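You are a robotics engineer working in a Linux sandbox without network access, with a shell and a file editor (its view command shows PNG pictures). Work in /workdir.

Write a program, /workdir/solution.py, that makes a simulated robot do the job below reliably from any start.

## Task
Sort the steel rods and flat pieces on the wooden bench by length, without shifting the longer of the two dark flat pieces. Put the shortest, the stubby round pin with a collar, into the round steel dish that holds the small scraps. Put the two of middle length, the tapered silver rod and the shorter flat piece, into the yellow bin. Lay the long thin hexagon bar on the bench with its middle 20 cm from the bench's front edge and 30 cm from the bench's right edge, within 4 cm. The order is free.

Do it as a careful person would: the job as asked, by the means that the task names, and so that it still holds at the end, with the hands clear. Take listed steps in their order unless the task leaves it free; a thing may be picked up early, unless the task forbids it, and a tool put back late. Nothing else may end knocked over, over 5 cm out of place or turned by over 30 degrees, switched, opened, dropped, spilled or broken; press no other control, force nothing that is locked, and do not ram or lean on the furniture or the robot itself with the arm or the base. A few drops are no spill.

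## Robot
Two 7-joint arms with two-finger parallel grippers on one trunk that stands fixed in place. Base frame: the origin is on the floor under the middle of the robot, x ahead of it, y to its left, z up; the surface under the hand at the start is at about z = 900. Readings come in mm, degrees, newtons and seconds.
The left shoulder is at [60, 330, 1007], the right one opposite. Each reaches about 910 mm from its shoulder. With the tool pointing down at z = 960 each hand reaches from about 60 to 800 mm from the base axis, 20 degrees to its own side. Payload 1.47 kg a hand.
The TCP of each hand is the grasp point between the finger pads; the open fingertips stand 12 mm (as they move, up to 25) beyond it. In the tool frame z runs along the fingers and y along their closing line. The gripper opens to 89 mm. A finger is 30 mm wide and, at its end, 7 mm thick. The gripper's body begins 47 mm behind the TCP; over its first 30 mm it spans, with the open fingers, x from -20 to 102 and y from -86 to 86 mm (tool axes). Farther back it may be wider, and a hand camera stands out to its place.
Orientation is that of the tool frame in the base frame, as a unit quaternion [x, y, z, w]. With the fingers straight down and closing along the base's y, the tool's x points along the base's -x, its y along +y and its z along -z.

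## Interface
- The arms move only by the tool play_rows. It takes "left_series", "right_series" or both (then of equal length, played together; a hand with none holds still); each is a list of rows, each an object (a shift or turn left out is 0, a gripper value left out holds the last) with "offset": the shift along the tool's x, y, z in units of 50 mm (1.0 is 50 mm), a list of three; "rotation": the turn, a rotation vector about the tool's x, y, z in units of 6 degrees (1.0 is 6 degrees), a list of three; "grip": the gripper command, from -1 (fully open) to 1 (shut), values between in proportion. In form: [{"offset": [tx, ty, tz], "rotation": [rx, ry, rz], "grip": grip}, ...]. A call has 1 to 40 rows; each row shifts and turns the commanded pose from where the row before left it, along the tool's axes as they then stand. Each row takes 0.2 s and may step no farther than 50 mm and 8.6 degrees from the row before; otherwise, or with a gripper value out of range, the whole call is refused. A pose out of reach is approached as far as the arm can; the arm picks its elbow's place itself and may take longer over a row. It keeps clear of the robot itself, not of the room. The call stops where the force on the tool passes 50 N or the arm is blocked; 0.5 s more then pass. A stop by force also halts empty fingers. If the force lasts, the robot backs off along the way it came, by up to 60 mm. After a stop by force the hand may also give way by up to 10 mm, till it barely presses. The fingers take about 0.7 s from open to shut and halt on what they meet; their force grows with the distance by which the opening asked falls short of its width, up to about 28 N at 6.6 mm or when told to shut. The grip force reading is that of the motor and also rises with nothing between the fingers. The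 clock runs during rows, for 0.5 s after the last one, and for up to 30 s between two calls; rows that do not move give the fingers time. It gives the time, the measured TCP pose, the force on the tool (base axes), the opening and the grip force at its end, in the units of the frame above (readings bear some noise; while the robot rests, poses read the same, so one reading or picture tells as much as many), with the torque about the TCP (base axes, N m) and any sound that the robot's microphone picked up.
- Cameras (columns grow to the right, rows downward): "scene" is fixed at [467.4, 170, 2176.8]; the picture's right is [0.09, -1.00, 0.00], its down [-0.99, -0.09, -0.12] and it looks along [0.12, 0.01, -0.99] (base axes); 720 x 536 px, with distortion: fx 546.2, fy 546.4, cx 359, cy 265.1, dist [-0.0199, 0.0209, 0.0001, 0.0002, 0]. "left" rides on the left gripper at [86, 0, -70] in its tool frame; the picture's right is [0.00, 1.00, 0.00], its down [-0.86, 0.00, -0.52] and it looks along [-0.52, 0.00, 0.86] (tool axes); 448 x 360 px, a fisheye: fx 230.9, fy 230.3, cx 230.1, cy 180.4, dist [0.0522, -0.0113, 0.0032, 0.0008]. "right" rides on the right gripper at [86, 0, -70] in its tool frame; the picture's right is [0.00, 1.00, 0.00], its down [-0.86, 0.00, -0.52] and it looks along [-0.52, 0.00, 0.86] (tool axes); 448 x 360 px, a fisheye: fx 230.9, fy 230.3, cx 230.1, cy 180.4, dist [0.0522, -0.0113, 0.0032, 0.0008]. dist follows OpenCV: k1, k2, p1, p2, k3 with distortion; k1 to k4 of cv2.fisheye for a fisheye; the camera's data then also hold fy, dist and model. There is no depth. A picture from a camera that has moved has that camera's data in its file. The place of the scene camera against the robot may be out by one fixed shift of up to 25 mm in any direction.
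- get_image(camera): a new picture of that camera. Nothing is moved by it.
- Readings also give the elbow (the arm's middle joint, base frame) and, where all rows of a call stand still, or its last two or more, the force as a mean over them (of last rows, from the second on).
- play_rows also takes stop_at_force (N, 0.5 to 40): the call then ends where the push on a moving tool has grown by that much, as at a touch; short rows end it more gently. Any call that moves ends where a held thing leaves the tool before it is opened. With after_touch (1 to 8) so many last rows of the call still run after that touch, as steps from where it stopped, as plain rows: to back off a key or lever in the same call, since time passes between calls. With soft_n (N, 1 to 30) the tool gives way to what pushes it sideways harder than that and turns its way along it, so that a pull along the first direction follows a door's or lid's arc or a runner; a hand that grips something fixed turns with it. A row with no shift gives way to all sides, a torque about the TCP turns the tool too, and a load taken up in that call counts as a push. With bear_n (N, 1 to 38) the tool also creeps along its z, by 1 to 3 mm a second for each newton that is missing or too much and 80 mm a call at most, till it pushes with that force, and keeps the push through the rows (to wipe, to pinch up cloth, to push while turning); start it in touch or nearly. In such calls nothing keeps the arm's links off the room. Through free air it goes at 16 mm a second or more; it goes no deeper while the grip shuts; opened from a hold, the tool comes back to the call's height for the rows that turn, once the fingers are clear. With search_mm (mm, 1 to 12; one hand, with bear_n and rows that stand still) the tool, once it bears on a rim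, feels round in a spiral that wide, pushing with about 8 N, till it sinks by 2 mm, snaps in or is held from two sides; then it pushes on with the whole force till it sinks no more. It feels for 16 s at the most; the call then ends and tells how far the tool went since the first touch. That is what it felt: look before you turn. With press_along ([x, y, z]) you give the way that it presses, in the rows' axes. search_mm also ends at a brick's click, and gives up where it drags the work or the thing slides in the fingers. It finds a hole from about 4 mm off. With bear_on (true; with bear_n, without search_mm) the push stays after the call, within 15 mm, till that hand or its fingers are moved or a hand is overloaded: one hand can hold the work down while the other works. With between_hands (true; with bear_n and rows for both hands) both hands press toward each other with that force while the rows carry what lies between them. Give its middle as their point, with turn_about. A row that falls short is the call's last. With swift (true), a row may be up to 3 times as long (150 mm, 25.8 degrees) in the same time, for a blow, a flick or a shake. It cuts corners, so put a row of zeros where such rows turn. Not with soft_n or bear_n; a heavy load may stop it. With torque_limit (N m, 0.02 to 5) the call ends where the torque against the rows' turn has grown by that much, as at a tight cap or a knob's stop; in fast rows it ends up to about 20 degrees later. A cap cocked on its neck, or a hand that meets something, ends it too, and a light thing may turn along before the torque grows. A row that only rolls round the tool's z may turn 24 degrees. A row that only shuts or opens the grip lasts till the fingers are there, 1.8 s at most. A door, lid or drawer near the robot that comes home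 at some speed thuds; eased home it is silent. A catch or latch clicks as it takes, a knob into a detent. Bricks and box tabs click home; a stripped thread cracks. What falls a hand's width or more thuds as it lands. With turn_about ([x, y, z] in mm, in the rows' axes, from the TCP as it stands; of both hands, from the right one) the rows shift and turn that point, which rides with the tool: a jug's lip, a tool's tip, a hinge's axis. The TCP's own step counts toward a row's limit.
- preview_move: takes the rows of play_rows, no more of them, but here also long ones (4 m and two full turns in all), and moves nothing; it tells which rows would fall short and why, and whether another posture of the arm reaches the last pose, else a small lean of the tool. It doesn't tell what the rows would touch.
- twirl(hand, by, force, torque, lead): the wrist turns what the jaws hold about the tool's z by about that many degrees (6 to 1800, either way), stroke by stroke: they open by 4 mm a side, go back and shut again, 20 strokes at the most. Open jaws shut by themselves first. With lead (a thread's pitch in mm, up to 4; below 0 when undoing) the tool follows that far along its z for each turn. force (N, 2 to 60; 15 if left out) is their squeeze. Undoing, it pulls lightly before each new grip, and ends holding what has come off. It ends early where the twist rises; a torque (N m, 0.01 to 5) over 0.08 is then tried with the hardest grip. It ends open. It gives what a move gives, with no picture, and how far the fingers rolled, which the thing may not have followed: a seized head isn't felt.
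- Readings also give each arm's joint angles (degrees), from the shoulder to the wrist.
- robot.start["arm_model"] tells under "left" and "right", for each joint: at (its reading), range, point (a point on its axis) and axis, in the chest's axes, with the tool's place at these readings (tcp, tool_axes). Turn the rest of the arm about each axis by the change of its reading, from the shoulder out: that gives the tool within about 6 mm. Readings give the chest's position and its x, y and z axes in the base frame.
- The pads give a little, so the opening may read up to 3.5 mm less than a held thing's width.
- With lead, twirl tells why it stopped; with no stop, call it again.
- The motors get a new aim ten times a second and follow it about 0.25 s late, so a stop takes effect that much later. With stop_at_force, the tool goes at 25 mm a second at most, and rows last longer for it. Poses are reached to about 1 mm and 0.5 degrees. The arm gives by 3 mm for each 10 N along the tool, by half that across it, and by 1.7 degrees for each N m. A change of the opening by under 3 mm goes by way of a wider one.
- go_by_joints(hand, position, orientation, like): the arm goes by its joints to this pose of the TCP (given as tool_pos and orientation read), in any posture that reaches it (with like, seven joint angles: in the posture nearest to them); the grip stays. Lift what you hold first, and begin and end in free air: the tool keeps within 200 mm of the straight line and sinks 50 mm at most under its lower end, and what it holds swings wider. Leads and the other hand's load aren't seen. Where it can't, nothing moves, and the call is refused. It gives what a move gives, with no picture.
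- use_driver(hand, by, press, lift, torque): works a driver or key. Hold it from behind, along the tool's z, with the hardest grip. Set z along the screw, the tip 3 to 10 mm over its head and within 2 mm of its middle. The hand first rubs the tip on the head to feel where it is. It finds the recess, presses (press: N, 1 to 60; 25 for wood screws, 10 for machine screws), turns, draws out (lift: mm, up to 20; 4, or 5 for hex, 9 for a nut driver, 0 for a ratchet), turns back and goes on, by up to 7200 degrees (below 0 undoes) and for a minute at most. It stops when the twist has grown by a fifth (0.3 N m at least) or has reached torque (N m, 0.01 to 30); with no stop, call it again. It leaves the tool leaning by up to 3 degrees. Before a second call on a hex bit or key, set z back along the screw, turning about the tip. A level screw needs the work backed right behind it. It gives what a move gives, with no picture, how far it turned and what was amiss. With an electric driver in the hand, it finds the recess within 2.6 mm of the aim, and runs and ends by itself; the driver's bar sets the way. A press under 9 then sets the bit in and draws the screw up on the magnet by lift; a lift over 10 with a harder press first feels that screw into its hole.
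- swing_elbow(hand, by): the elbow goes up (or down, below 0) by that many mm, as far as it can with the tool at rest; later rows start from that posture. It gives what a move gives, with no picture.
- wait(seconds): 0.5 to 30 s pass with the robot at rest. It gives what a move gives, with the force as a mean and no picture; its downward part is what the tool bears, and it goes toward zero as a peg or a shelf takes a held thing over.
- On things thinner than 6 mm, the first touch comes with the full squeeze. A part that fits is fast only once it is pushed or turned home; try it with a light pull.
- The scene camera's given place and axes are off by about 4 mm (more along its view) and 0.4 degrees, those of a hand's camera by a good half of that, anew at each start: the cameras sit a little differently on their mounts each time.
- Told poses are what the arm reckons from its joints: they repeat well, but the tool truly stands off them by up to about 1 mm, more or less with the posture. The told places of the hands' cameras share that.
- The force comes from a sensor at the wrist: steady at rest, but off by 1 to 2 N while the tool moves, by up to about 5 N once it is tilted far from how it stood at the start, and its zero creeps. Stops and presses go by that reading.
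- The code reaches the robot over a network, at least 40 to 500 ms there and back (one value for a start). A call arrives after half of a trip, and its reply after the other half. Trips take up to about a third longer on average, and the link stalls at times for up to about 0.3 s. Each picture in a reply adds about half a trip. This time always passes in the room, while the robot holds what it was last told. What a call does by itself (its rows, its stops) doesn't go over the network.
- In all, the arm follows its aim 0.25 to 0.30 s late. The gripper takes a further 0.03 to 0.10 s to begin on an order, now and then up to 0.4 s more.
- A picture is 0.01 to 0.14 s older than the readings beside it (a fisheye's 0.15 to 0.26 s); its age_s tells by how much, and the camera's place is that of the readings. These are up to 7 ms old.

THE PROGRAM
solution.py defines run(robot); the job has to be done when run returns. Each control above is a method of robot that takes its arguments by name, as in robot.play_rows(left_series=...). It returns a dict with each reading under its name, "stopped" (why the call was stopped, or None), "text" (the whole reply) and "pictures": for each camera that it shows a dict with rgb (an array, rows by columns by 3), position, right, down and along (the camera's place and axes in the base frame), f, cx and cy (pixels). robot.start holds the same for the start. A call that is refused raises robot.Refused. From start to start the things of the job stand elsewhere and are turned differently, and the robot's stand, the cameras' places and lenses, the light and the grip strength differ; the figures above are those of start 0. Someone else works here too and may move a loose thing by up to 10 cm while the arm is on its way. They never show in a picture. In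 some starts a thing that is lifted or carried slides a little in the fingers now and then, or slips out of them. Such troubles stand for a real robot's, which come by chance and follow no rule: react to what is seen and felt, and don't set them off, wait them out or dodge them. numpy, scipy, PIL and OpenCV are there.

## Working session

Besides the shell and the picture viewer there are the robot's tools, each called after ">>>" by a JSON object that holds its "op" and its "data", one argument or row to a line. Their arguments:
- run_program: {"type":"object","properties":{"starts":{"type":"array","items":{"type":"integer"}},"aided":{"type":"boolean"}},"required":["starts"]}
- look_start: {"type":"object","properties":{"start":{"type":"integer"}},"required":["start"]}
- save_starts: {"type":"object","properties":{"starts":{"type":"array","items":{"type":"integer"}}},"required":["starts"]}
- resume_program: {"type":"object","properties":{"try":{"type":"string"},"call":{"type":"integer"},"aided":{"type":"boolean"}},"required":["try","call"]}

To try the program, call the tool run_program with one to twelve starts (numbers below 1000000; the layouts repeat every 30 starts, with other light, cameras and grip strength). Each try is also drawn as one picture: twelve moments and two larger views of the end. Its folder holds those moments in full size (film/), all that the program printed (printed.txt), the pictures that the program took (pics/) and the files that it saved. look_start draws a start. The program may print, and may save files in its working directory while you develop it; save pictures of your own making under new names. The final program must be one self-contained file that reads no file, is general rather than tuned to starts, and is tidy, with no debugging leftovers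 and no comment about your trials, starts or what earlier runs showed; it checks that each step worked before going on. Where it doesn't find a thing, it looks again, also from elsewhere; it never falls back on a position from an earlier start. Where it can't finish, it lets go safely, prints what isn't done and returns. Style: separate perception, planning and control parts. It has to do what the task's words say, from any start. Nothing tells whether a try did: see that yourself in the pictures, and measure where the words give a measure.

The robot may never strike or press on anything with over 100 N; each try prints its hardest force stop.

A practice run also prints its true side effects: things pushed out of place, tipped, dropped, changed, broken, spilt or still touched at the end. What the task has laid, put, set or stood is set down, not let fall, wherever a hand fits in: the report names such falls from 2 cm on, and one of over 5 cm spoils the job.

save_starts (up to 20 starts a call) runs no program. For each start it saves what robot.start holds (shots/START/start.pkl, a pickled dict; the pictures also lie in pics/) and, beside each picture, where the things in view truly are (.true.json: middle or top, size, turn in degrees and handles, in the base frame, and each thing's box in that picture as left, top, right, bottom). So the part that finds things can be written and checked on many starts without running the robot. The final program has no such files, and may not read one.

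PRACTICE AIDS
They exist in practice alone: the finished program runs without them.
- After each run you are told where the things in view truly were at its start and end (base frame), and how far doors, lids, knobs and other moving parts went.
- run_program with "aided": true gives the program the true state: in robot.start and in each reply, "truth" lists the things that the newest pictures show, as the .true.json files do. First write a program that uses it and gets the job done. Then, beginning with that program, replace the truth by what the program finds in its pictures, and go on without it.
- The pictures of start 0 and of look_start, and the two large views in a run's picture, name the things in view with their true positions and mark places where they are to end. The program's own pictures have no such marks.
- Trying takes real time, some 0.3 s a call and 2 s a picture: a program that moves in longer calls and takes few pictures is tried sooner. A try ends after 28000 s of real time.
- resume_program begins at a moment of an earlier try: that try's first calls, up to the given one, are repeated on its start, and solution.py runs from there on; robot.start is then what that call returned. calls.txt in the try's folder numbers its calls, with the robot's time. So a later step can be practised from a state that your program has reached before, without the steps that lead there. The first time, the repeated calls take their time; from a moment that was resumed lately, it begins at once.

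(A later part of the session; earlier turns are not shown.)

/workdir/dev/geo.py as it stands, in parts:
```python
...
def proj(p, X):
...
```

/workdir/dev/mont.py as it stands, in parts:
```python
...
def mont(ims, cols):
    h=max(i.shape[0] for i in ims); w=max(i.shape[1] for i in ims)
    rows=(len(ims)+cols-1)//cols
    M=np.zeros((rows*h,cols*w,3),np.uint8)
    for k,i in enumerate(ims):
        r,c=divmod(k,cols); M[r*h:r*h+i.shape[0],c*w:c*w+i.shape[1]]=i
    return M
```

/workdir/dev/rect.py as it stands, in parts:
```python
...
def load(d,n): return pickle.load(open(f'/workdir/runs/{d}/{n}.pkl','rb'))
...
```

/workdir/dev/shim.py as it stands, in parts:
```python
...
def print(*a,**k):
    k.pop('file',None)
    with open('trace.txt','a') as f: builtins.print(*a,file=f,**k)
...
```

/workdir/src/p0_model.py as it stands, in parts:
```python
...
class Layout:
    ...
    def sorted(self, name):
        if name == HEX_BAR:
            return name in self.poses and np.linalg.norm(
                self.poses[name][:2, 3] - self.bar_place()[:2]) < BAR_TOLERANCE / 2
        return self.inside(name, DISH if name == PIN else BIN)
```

```bash
cd /workdir; ls dev; cat solution.py; cd dev; cat shim.py offline.py; cat geo.py; cat tr.sh; cat rect.py mont.py
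```

```text
__pycache__
base.py
ex1.py
geo.py
kin.py
mont.py
offline.py
ov_arm.py
pin2.py
pintest.py
plantest.py
rect.py
shelf.py
shim.py
show.py
tab.py
tr.sh
vptest.py
import sys; sys.path.insert(0,'/workdir/dev')
from shim import make
run=make(True)
"""Development harness: loads the parts, logs calls and pictures, may replace perception by truth."""
import sys,pickle,time,traceback; sys.path.insert(0,'/workdir/dev')
import numpy as np
from offline import load_src,NAMES,true_pose,true_clutter
np.set_printoptions(suppress=True,precision=1,linewidth=170)

import builtins
def print(*a,**k):
    k.pop('file',None)
    with open('trace.txt','a') as f: builtins.print(*a,file=f,**k)
def both(*a):
    print(*a); builtins.print(*a)

class Spy:
    def __init__(s,robot): s.r=robot; s.start=robot.start; s.Refused=robot.Refused; s.truth={}; s.n=0; s.last=robot.start
    def __getattr__(s,name):
        f=getattr(s.r,name)
        def call(**k):
            s.n+=1; r=f(**k); moved=[]
            for t in r.get('truth') or []:
                if t['name']=='steel offcut':
                    key=t['name']+str(min(range(4),key=lambda i:np.linalg.norm(np.subtract(s.truth['steel offcut%d'%i]['centre'],t['centre'])) if 'steel offcut%d'%i in s.truth else 22))
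                    t=dict(t,name=key)
                o=s.truth.get(t['name'])
                if o and 'centre' in t and np.linalg.norm(np.subtract(o['centre'],t['centre']))>3: moved.append(f"{t['name']}->{t['centre']} {t['yaw']} {t['tilt']}")
                s.truth[t['name']]=t
            if name=='get_image':
                r['pictures'][k['camera']]['truth']={t['name']:t for t in r.get('truth') or []}; r['pictures'][k['camera']]['call']=s.n; r['pictures'][k['camera']]['things']=r.get('truth')
                print(f"  #{s.n} picture {k['camera']}",*moved)
            else:
                s.last=r; h=k.get('hand') or ('left' if 'left_series' in k else 'right' if 'right_series' in k else s.h); s.h=h
                rows=k.get(h+'_series',[]); extra={a:b for a,b in k.items() if a in('stop_at_force','by')}
                print(f"  #{s.n} t{r['t']} {name[:5]} {h[0]} n{len(rows)} {extra or ''} p{r[h+'_tool_pos']} w{r[h+'_width']} F{r[h+'_ft_force']} q{np.round(r[h+'_joint angles']).astype(int)}",(r['stopped'] or '')[:110],*moved,*[v for a,v in r.items() if 'sound' in a or 'hear' in a])
            return r
        return call

def make(fake):
    g=load_src('p0_model',*([] if fake else ['p1_perception']),'p2_plan','p3_control','p4_job'); log=[]; g['print']=both
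    if fake:
        class View:
            def __init__(s,pic,side,tool,width): s.args=(pic,side,tool,width)
        class Sight:
            def __init__(s,layout): s.layout=layout
            def find_bench(s,views):
                T={}
                for v in views: T.update(v.args[0]['truth'])
                t=T['fitting bench top']['top']; s.layout.corner=np.array([t[0]-325,t[1]-630,900.]); s.layout.clutter=true_clutter(g,s.layout.corner); return True
            def survey(s,views):
                s.layout.poses.clear()
                for v in views:
                    for n,t in v.args[0]['truth'].items():
                        if n in NAMES: s.layout.poses[NAMES[n]]=true_pose(g,t)
            def refresh(s,view,names,load=None):
                seen={NAMES[n]:true_pose(g,t) for n,t in view.args[0]['truth'].items() if n in NAMES}
                if load: seen.pop(load.name,None)
                for n in names: s.layout.poses.pop(n,None)
                s.layout.poses.update(seen)
            def in_hand(s,view,load):
                for n,t in view.args[0]['truth'].items():
                    if NAMES.get(n)==load.name:
                        h=np.linalg.inv(view.args[2])@true_pose(g,t); d=h[:3,3]-load.hold[:3,3]; print('    in hand off',d,'tilt',t['tilt'])
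                        if np.linalg.norm(d)>3: return load._replace(hold=g['shift'](d*(1,0,1))@load.hold)
                return load
        g['View'],g['Sight']=View,Sight
    else:
        V=g['View']; init=V.__init__
        def keep(s,*a): init(s,*a); s.args=a
        V.__init__=keep
    S=g['Sight']
    def wrap(name):
        f=getattr(S,name)
        def call(s,views,*a):
            vs=views if isinstance(views,list) else [views]; t=time.process_time()
            entry={'what':name,'views':[v.args for v in vs],'args':[tuple(x) if isinstance(x,tuple) else x for x in a],'before':dict(s.layout.poses),'corner':s.layout.corner}
            r=f(s,views,*a); entry['after']=dict(s.layout.poses); entry['result']=tuple(r) if isinstance(r,tuple) else r; log.append(entry)
            if not fake: report(g,s.layout,entry,time.process_time()-t)
            return r
        setattr(S,name,call)
    for n in ('find_bench','survey','refresh','in_hand'): wrap(n)
    J=g['Job']; mp=J.move_piece
    def move_piece(s,plan):
        both('PLAN',plan.grasp.load.name,plan.side,'final' if plan.final else 'RELAY',round(plan.cost,2),'tilt',round(np.degrees(np.arccos(min(1,-plan.grasp.tool[2,2]))))); return mp(s,plan)
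    J.move_piece=move_piece
    def run(robot):
        try: g['run'](Spy(robot))
        except Exception: both(traceback.format_exc())
        pickle.dump(log,open('log.pkl','wb'))
    return run

def report(g,layout,entry,seconds):
    T={}
    for v in entry['views']: T.update(v[0].get('truth',{}))
    T={NAMES[n]:true_pose(g,t) for n,t in T.items() if n in NAMES}
    def say(n,p):
        return f"{n} {p[:3,3]} {g['bearing'](p[:3,0]):.0f}"+(f" err{p[:3,3]-T[n][:3,3]}" if n in T else '')
    if entry['what']=='find_bench': print('    corner',layout.corner,f'{seconds:.1f}s')
    elif entry['what']=='in_hand': print('    hold',entry['result'][1][:3,3],'was',entry['args'][0][1][:3,3],say(entry['result'][0],entry['views'][0][2]@entry['result'][1]),f'{seconds:.1f}s')
    else: print('   ',entry['what'],f'{seconds:.1f}s',' | '.join(say(n,p) for n,p in layout.poses.items() if entry['before'].get(n) is not p),'GONE',[n for n in entry['before'] if n not in layout.poses])
import sys,time; sys.path.insert(0,'/workdir/dev')
from geo import start; from tab import truth
def load_src(*parts):
    g={}
    for p in parts: exec(compile(open(f'/workdir/src/{p}.py').read(),p+'.py','exec'),g)
    return g
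NAMES={'locating pin':'collared pin','drift pin':'tapered rod','sawn flat bar':'shorter flat piece','hexagon bar':'hexagon bar','flat bar':'longer flat piece','offcut bin':'yellow bin','scrap dish':'scrap dish'}
def true_pose(g,t):
    import numpy as np
    sh,tu,Z,Y=g['shift'],g['turn'],g['Z'],g['Y']; c=np.array(t['centre'],float); n=t['name']
    if n=='locating pin':
        if t['tilt']<30: return sh(c-55*Z)
        return sh(c)@tu(Z,t['yaw'])@tu(Y,90)@sh(-55*Z)
    if n=='scrap dish': return sh([c[0],c[1],900])
    if n=='offcut bin': return sh([c[0],c[1],900])@tu(Z,t['yaw']-90)
    return sh(c)@tu(Z,t['yaw'])@tu(Y,t['tilt'] if n=='sawn flat bar' else 0)
def true_clutter(g,corner):
    import numpy as np
    o=corner+(-100,-50,0); X,Y,Zz=np.meshgrid(*[np.arange(n)*10. for n in (80,165,26)],indexing='ij'); X=X-100; Y=Y-50
    D=np.full(X.shape,100.)
    for x,y,r,h in ((500,590,53,121),(510,1050,82,76),(500,390,65,145),(40,1370,110,130)):
        D=np.minimum(D,np.hypot(np.maximum(np.hypot(X-x,Y-y)-r,0),np.maximum(Zz-h,0)))
    return o,10.,D
def true_layout(g,T):
    import numpy as np
    L=g['Layout'](); t=T['fitting bench top']['top']; L.corner=np.array([t[0]-325,t[1]-630,900.])
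    for n,m in NAMES.items():
        if n in T: L.poses[m]=true_pose(g,T[n])
    L.clutter=true_clutter(g,L.corner); return L
import numpy as np, cv2, pickle, json
def proj(p, X):
    X=np.asarray(X,float); R=np.array([p['right'],p['down'],p['along']],float)
    c=(X-np.asarray(p['position']))@R.T
    k=p['dist']
    if p['model']=='fisheye':
        r=np.hypot(c[...,0],c[...,1])+1e-9; th=np.arctan2(r,c[...,2]); t2=th*th
        d=th*(1+t2*(k[0]+t2*(k[1]+t2*(k[2]+t2*k[3]))))
        x=c[...,0]/r*d; y=c[...,1]/r*d
    else:
        a=c[...,0]/c[...,2]; b=c[...,1]/c[...,2]; r2=a*a+b*b
        g=1+r2*(k[0]+r2*(k[1]+r2*k[4]))
        x=a*g+2*k[2]*a*b+k[3]*(r2+2*a*a); y=b*g+k[2]*(r2+2*b*b)+2*k[3]*a*b
    return np.stack([p['cx']+p['f']*x,p['cy']+p['fy']*y],-1)
def ray(p,uv):
    uv=np.asarray(uv,float).reshape(-1,2)
    K=np.array([[p['f'],0,p['cx']],[0,p['fy'],p['cy']],[0,0,1]]); k=np.array(p['dist'],float)
    if p['model']=='fisheye':
        x=(uv[:,0]-p['cx'])/p['f']; y=(uv[:,1]-p['cy'])/p['fy']; d=np.hypot(x,y)+1e-9; th=d.copy()
        for _ in range(10):
            t2=th*th; th=d/(1+t2*(k[0]+t2*(k[1]+t2*(k[2]+t2*k[3]))))
        c=np.stack([x/d*np.sin(th),y/d*np.sin(th),np.cos(th)],1)
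    else:
        n=cv2.undistortPoints(uv.reshape(-1,1,2),K,k).reshape(-1,2); c=np.c_[n,np.ones(len(n))]; c/=np.linalg.norm(c,axis=1)[:,None]
    return c@np.array([p['right'],p['down'],p['along']],float)
def hit(p,uv,z):
    d=ray(p,uv); o=np.asarray(p['position'],float); return o+d*((z-o[2])/d[:,2])[:,None]
def tri(obs):
    A=np.zeros((3,3)); b=np.zeros(3); L=[]
    for p,uv,off in obs:
        d=ray(p,uv)[0]; o=np.asarray(p['position'])-np.asarray(off); M=np.eye(3)-np.outer(d,d); A+=M; b+=M@o; L.append((M,o))
    X=np.linalg.solve(A,b); return X,[round(float(np.linalg.norm(M@(X-o))),1) for M,o in L]
def start(s): return pickle.load(open(f'/workdir/shots/{s}/start.pkl','rb'))
#!/bin/bash
sed -e 's/steel offcut[0-9]->\[[^]]*\] [-0-9.]* [0-9]*//g; s/stopped in row \([0-9]*\) ([a-z]* hand): the force on the tool changed.*pose now/FORCE\1/; s/; the commanded pose is now the measured one//; s/stop_at_force/saf/; s/\.0\([],]\)/\1/g' /workdir/runs/$1/trace.txt | cut -c1-${2:-200}
import sys; sys.path.insert(0,'/workdir/dev')
from geo import *; from mont import mont
from scipy.spatial.transform import Rotation as Rot
def load(d,n): return pickle.load(open(f'/workdir/runs/{d}/{n}.pkl','rb'))
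def grid(p,o,ex,ey,xr,yr,sc=3,step=20,gain=1.8,label=''):
    xs=np.arange(xr[0],xr[1],1/sc); ys=np.arange(yr[0],yr[1],1/sc); X,Y=np.meshgrid(xs,ys)
    uv=proj(p,np.asarray(o)+X[...,None]*np.asarray(ex)+Y[...,None]*np.asarray(ey)).astype(np.float32)
    im=cv2.remap(np.ascontiguousarray(p['rgb'][...,::-1]),uv[...,0],uv[...,1],cv2.INTER_CUBIC)
    im=(255*(im/255.)**(1/gain)).astype(np.uint8); ov=im.copy()
    for x in range(int(np.ceil(xr[0]/step))*step,int(xr[1]),step):
        u=int((x-xr[0])*sc); cv2.line(ov,(u,0),(u,im.shape[0]),(255,255,0),1); cv2.putText(im,str(x),(u+1,10),0,0.35,(0,255,255),1);cv2.putText(ov,str(x),(u+1,10),0,0.35,(0,255,255),1)
    for y in range(int(np.ceil(yr[0]/step))*step,int(yr[1]),step):
        v=int((y-yr[0])*sc); cv2.line(ov,(0,v),(im.shape[1],v),(255,255,0),1); cv2.putText(im,str(y),(0,v-1),0,0.35,(0,255,255),1);cv2.putText(ov,str(y),(0,v-1),0,0.35,(0,255,255),1)
    im=cv2.addWeighted(im,.7,ov,.3,0); cv2.putText(im,label,(30,35),0,0.7,(0,255,0),2)
    return im
import cv2, numpy as np, sys
def mont(ims, cols):
    h=max(i.shape[0] for i in ims); w=max(i.shape[1] for i in ims)
    rows=(len(ims)+cols-1)//cols
    M=np.zeros((rows*h,cols*w,3),np.uint8)
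    for k,i in enumerate(ims):
        r,c=divmod(k,cols); M[r*h:r*h+i.shape[0],c*w:c*w+i.shape[1]]=i
    return M
```

```bash
cd /workdir; ls runs/008_start9/pics | head -60; cat runs/008_start9/calls.txt | head -30; ls v | head -100; du -sh runs shots
```

```text
000_left.json
000_left.png
000_right.json
000_right.png
000_scene.json
000_scene.png
007_left.json
007_left.png
011_left.json
011_left.png
017_right.json
017_right.png
020_right.json
020_right.png
024_right.json
024_right.png
026_right.json
026_right.png
033_left.json
033_left.png
035_left.json
035_left.png
041_left.json
041_left.png
044_left.json
044_left.png
050_left.json
050_left.png
055_left.json
055_left.png
065_left.json
065_left.png
069_left.json
069_left.png
073_left.json
073_left.png
078_right.json
078_right.png
081_right.json
081_right.png
085_right.json
085_right.png
087_right.json
087_right.png
093_left.json
093_left.png
096_left.json
096_left.png
101_left.json
101_left.png
103_left.json
103_left.png
109_left.json
109_left.png
117_left.json
117_left.png
127_left.json
127_left.png
135_left.json
135_left.png
1 3.5 s go_by_joints
2 6.8 s go_by_joints
3 8.3 s go_by_joints
4 9.7 s go_by_joints
5 11.1 s go_by_joints
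6 11.2 s get_image
7 13.0 s go_by_joints
8 14.4 s go_by_joints
9 14.6 s get_image
10 16.2 s go_by_joints
11 17.8 s go_by_joints
12 19.2 s go_by_joints
13 20.5 s go_by_joints
14 20.6 s get_image
15 22.3 s go_by_joints
16 23.8 s go_by_joints
17 23.9 s get_image
18 25.6 s go_by_joints
19 27.0 s go_by_joints
20 27.1 s get_image
21 29.3 s go_by_joints
22 29.4 s get_image
23 31.9 s go_by_joints
24 34.1 s go_by_joints
25 36.5 s go_by_joints
26 37.9 s go_by_joints
27 38.0 s get_image
28 40.3 s go_by_joints
29 40.4 s get_image
30 43.1 s play_rows
a.png
m0.png
m12.png
m16.png
m4.png
m8.png
696M	runs
91M	shots
```

```bash
cd /workdir; cat > dev/data.py <<'E'
import sys,glob,pickle,os; sys.path.insert(0,'/workdir/dev')
import numpy as np, cv2
from mont import mont
def runs(): return sorted(os.path.dirname(p).split('/')[-1] for p in glob.glob('/workdir/runs/*/log.pkl'))
def log(r): return pickle.load(open(f'/workdir/runs/{r}/log.pkl','rb'))
def bgr(p): return np.ascontiguousarray(p['rgb'][...,::-1])
E
cat > /tmp/a.py <<'E'
import sys; sys.path.insert(0,'/workdir/dev')
from data import *
for r in runs():
    L=log(r); print(r,[ (e['what'][:3]) for e in L].count('sur'),len(L))
L=log('008_start9'); e=[e for e in L if e['what']=='survey'][0]
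cv2.imwrite('v/a.png',mont([bgr(v[0]) for v in e['views']],4))
print(e['views'][0][0].keys()); 
for k,t in e['views'][0][0]['truth'].items(): print(t)
E
python /tmp/a.py
```

```text
006_start0 3 29
007_start1 8 50
007_start2 2 31
007_start3 4 42
007_start4 2 34
007_start5 8 48
007_start6 3 36
008_start1 2 31
008_start10 6 61
008_start11 2 31
008_start12 2 32
008_start13 2 31
008_start14 2 34
008_start8 4 37
008_start9 5 49
dict_keys(['position', 'right', 'down', 'along', 'f', 'cx', 'cy', 'fy', 'dist', 'model', 'age_s', 'rgb', 'truth', 'call', 'things'])
{'name': 'locating pin', 'centre': [760.0, 270.0, 955.0], 'size': [44.0, 44.0, 110.0], 'yaw': 67.0, 'tilt': 0, 'foot_top_z': [900.0, 1010.0]}
{'name': 'scrap dish', 'centre': [909.0, 163.0, 921.0], 'size': [150.0, 146.0, 42.0], 'yaw': 153.0, 'tilt': 0, 'foot_top_z': [900.0, 942.0]}
{'name': 'drift pin', 'centre': [430.0, -21.0, 914.0], 'size': [180.0, 32.0, 28.0], 'yaw': -176.0, 'tilt': 0, 'foot_top_z': [900.0, 928.0]}
{'name': 'offcut bin', 'centre': [525.0, 480.0, 962.0], 'size': [150.0, 235.0, 125.0], 'yaw': 151.0, 'tilt': 0, 'foot_top_z': [900.0, 1025.0], 'handles': [[581.0, 580.0, 965.0]]}
{'name': 'sawn flat bar', 'centre': [603.0, 59.0, 912.0], 'size': [220.0, 30.0, 10.0], 'yaw': -90.0, 'tilt': 4, 'foot_top_z': [900.0, 925.0]}
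{'name': 'hexagon bar', 'centre': [595.0, -206.0, 910.0], 'size': [360.0, 22.0, 19.0], 'yaw': -48.0, 'tilt': 0, 'foot_top_z': [900.0, 919.0]}
{'name': 'fitting bench top', 'top': [675.0, 30.0, 900.0], 'size': [1248.0, 638.0], 'yaw': -90.0}
{'name': 'flat bar', 'centre': [570.0, 90.0, 904.0], 'size': [300.0, 45.0, 8.0], 'yaw': 180.0, 'tilt': 0, 'foot_top_z': [900.0, 908.0]}
```

View /workdir/v/a.png

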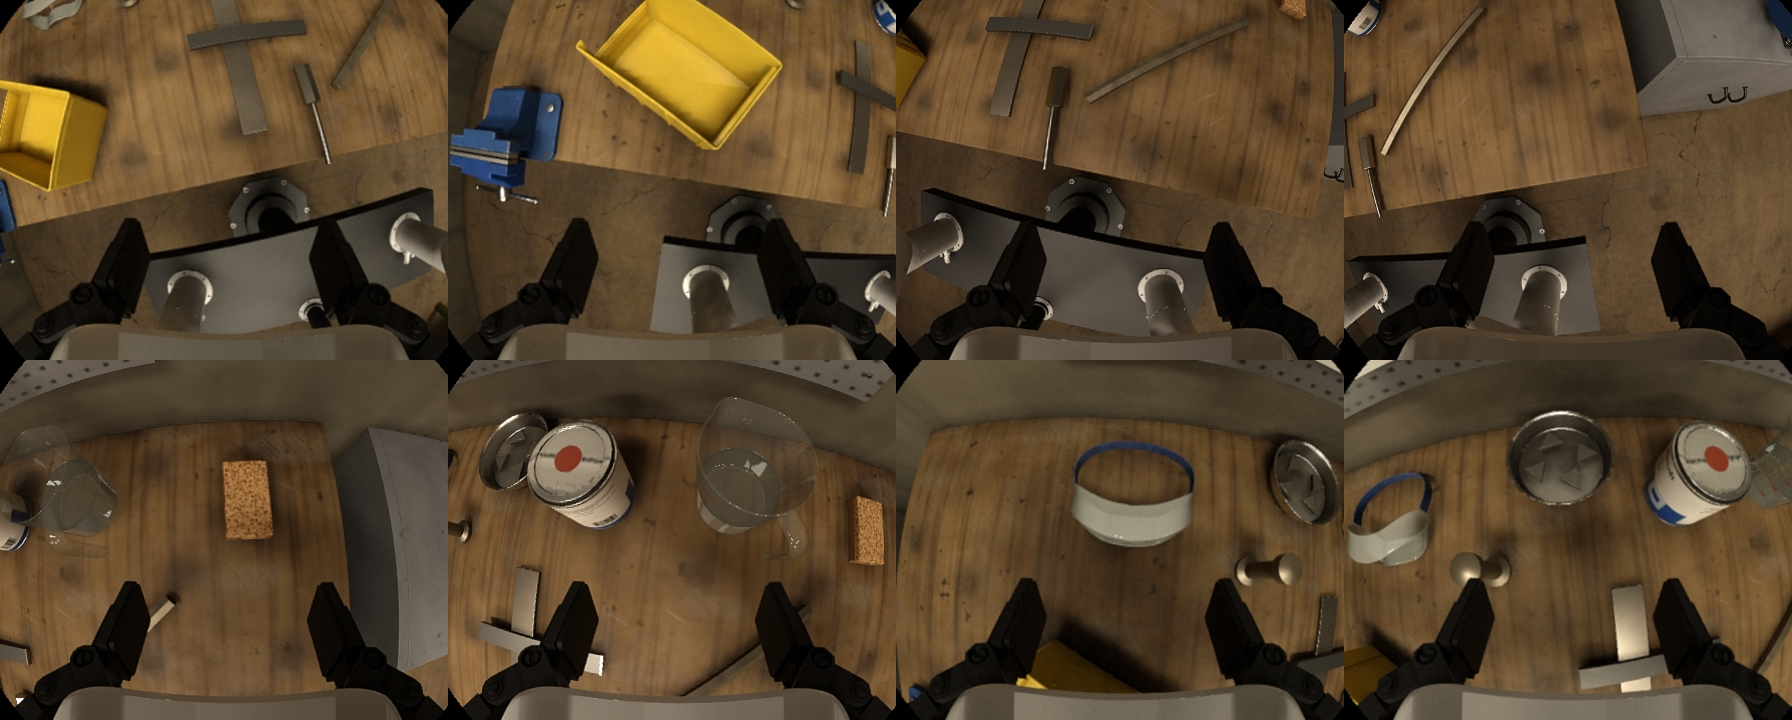

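```bash
cd /workdir; cat > /tmp/a.py <<'E'
import sys; sys.path.insert(0,'/workdir/dev')
from data import *
ims=[]
for r in runs():
    L=log(r); e=[e for e in L if e['what']=='survey'][0]
    ims.append(bgr(e['views'][2][0]))
cv2.imwrite('v/a.png',mont(ims,4))
L=log('008_start12'); ims=[]
for e in L:
    if e['what']=='refresh':
        im=bgr(e['views'][0][0]); cv2.putText(im,str(e['args'][0]),(5,350),0,.5,(0,255,0)); ims.append(im)
cv2.imwrite('v/b.png',mont(ims[:20],4))
E
python /tmp/a.py
```

```text
(no output)
```

View /workdir/v/a.png

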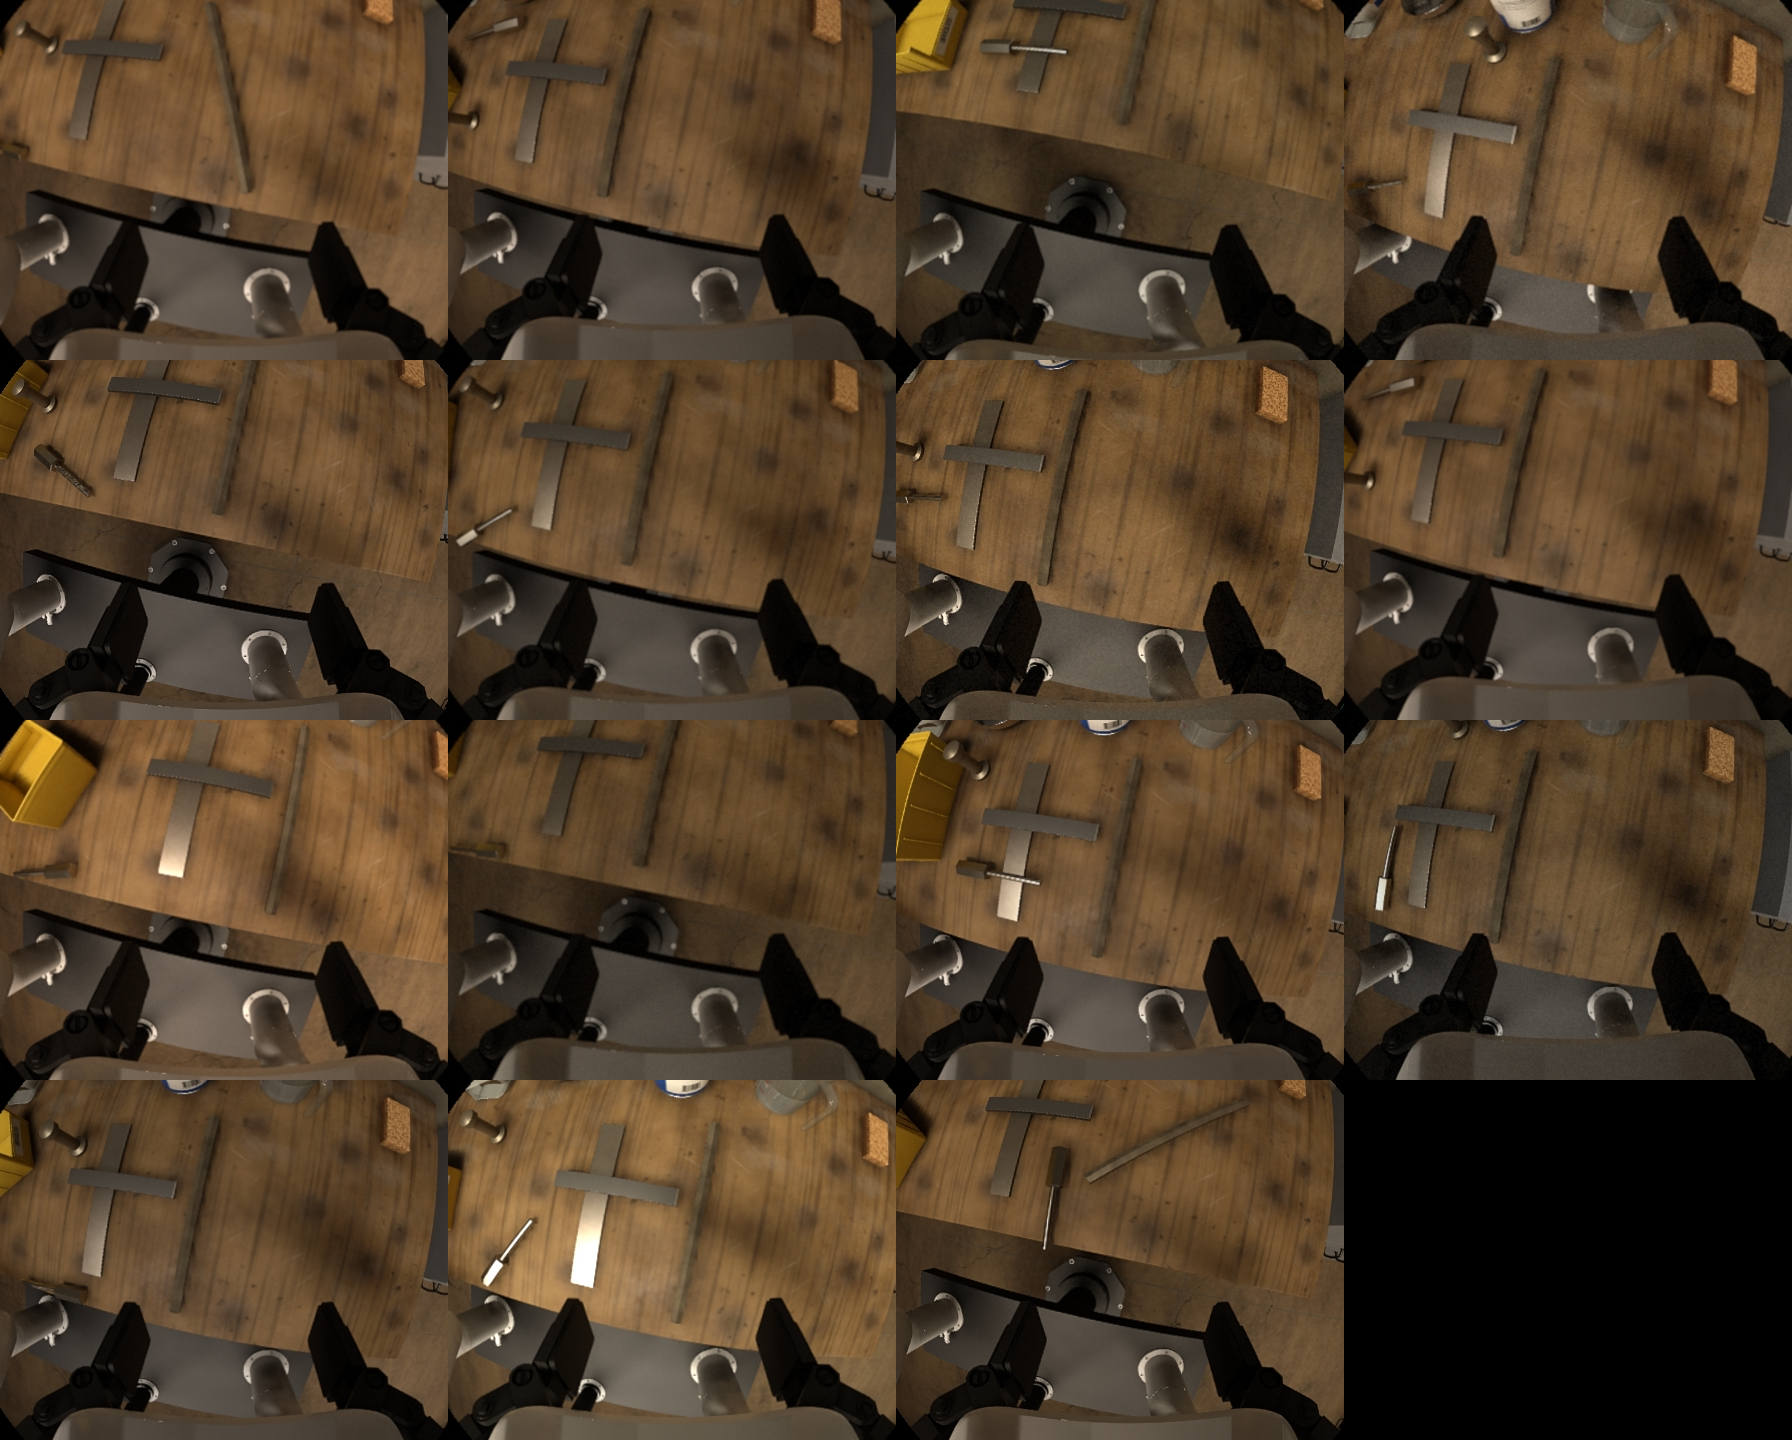

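View /workdir/v/b.png

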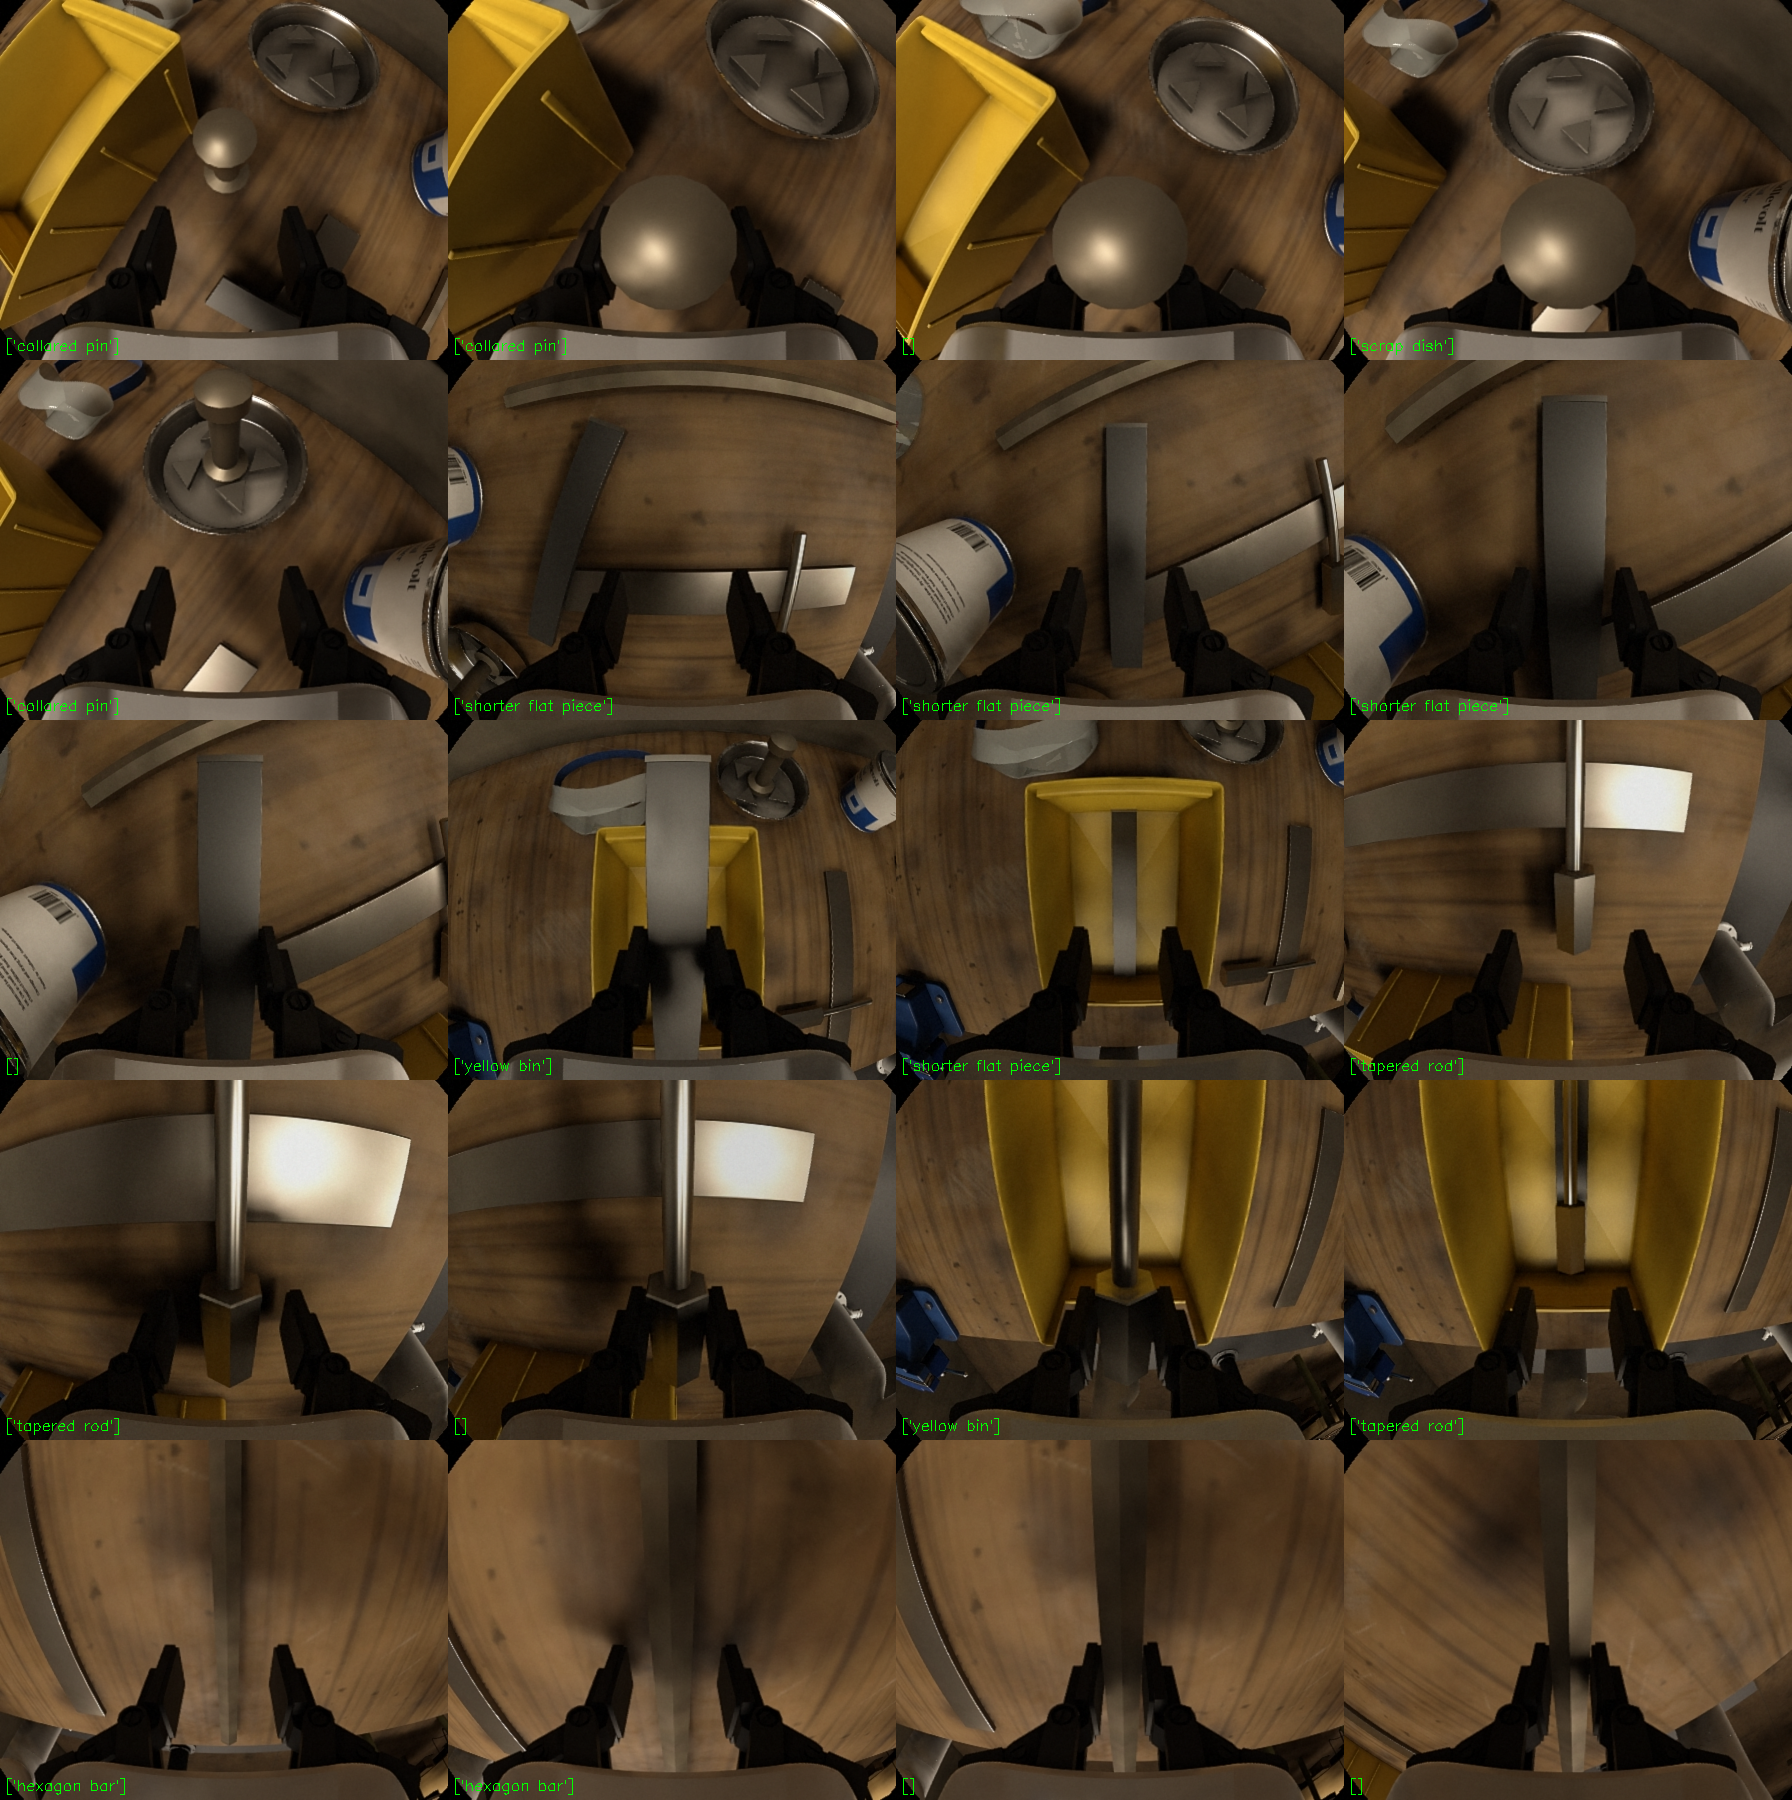

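```bash
cd /workdir; cat > /tmp/a.py <<'E'
import sys; sys.path.insert(0,'/workdir/dev')
from data import *
from geo import *
ims=[]
for r in runs():
    L=log(r); e=[e for e in L if e['what']=='survey'][0]; c=e['corner']
    out=[]
    for v in e['views']:
        p=v[0]; g=np.stack(np.meshgrid(np.arange(20,500,8),np.arange(100,1300,8),[0]),-1).reshape(-1,3)+c
        uv=proj(p,g); ok=(uv[:,0]>20)&(uv[:,0]<428)&(uv[:,1]>20)&(uv[:,1]<215)
        if ok.sum()<50: continue
        px=np.log(cv2.GaussianBlur(p['rgb'].astype(np.float32),(0,0),1.5)[uv[ok,1].astype(int),uv[ok,0].astype(int)]+1)
        out.append(f"{v[1][0]} {np.exp(np.median(px[:,1])):.0f} {np.median(px[:,0]-px[:,1]):.2f} {np.median(px[:,1]-px[:,2]):.2f}")
    print(r,' | '.join(out))
print(p['position'],p['right'],p['f'],p['dist'])
for r,i in (('007_start3',0),('008_start11',0),('008_start13',0),('006_start0',0),('008_start10',0)):
    L=log(r); e=[e for e in L if e['what']=='survey'][0]; p=e['views'][i][0]
    px=np.log(cv2.GaussianBlur(p['rgb'].astype(np.float32),(0,0),1.0)+3)
    def g(a,lo,hi): return cv2.cvtColor(np.clip((a-lo)/(hi-lo)*255,0,255).astype(np.uint8),cv2.COLOR_GRAY2BGR)
    ims+=[bgr(p),g(px[...,0]-px[...,1],0,.6),g(px[...,1]-px[...,2],0,1),g(px[...,0]-px[...,2],0,1.3)]
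cv2.imwrite('v/a.png',mont(ims,4))
E
python /tmp/a.py
```

```text
006_start0 l 86 0.27 0.48 | l 88 0.26 0.49 | r 83 0.33 0.50 | r 76 0.33 0.50 | r 79 0.33 0.50 | r 80 0.33 0.50 | l 71 0.28 0.48 | l 78 0.27 0.48
007_start1 l 73 0.26 0.48 | l 77 0.26 0.49 | r 73 0.31 0.49 | r 70 0.32 0.49 | r 70 0.32 0.49 | r 64 0.32 0.50 | l 72 0.26 0.43 | l 75 0.26 0.45
007_start2 l 88 0.27 0.54 | l 96 0.27 0.53 | r 79 0.29 0.52 | r 83 0.29 0.51 | r 70 0.29 0.52 | r 66 0.29 0.51 | l 63 0.29 0.51 | l 62 0.28 0.52
007_start3 l 80 0.28 0.50 | l 84 0.28 0.51 | r 79 0.30 0.49 | r 77 0.30 0.49 | r 67 0.31 0.51 | r 68 0.31 0.49 | l 76 0.29 0.47 | l 74 0.28 0.48
007_start4 l 90 0.26 0.46 | l 81 0.26 0.48 | r 75 0.31 0.47 | r 78 0.31 0.46 | r 72 0.31 0.48 | r 70 0.30 0.45 | l 69 0.27 0.43 | l 73 0.23 0.37
007_start5 l 77 0.32 0.53 | l 79 0.32 0.55 | r 70 0.31 0.51 | r 76 0.31 0.50 | r 72 0.31 0.51 | r 68 0.31 0.51 | l 73 0.32 0.51 | l 75 0.32 0.51
007_start6 l 69 0.35 0.55 | l 72 0.35 0.57 | r 79 0.31 0.53 | r 84 0.31 0.52 | r 80 0.31 0.53 | r 75 0.31 0.53 | l 72 0.36 0.52 | l 71 0.36 0.55
008_start1 l 72 0.26 0.48 | l 77 0.26 0.49 | r 73 0.31 0.49 | r 70 0.32 0.49 | r 70 0.32 0.49 | r 65 0.32 0.50 | l 71 0.26 0.43 | l 72 0.26 0.46
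008_start10 l 86 0.28 0.48 | l 93 0.27 0.48 | r 93 0.34 0.52 | r 90 0.33 0.50 | r 86 0.34 0.51 | r 78 0.34 0.50 | l 70 0.29 0.45 | l 83 0.27 0.44
008_start11 l 73 0.32 0.54 | l 74 0.32 0.54 | r 67 0.31 0.54 | r 80 0.30 0.51 | r 65 0.31 0.53 | r 70 0.31 0.52 | l 60 0.34 0.54 | l 59 0.33 0.54
008_start12 l 69 0.30 0.54 | l 57 0.30 0.57 | r 73 0.32 0.50 | r 77 0.31 0.48 | r 73 0.31 0.50 | r 68 0.31 0.48 | l 49 0.32 0.51 | l 61 0.31 0.52
008_start13 l 69 0.27 0.51 | l 80 0.27 0.51 | r 67 0.28 0.47 | r 70 0.28 0.47 | r 74 0.28 0.46 | r 73 0.27 0.46 | l 65 0.28 0.49 | l 68 0.27 0.49
008_start14 l 89 0.29 0.48 | l 84 0.29 0.50 | r 68 0.30 0.47 | r 71 0.30 0.46 | r 80 0.29 0.46 | r 82 0.29 0.45 | l 70 0.30 0.47 | l 76 0.29 0.47
008_start8 l 80 0.27 0.50 | l 81 0.27 0.53 | r 100 0.29 0.49 | r 102 0.28 0.48 | r 99 0.29 0.50 | r 98 0.28 0.48 | l 63 0.29 0.51 | l 72 0.27 0.49
008_start9 l 91 0.28 0.53 | l 98 0.28 0.54 | r 73 0.32 0.53 | r 82 0.31 0.51 | r 76 0.32 0.52 | r 78 0.31 0.52 | l 69 0.29 0.52 | l 78 0.29 0.52
[ 745.7  163.3 1220.4] [-0.1108 -0.9938  0.0018] 230.9 [ 0.0522 -0.0113  0.0032  0.0008]
```

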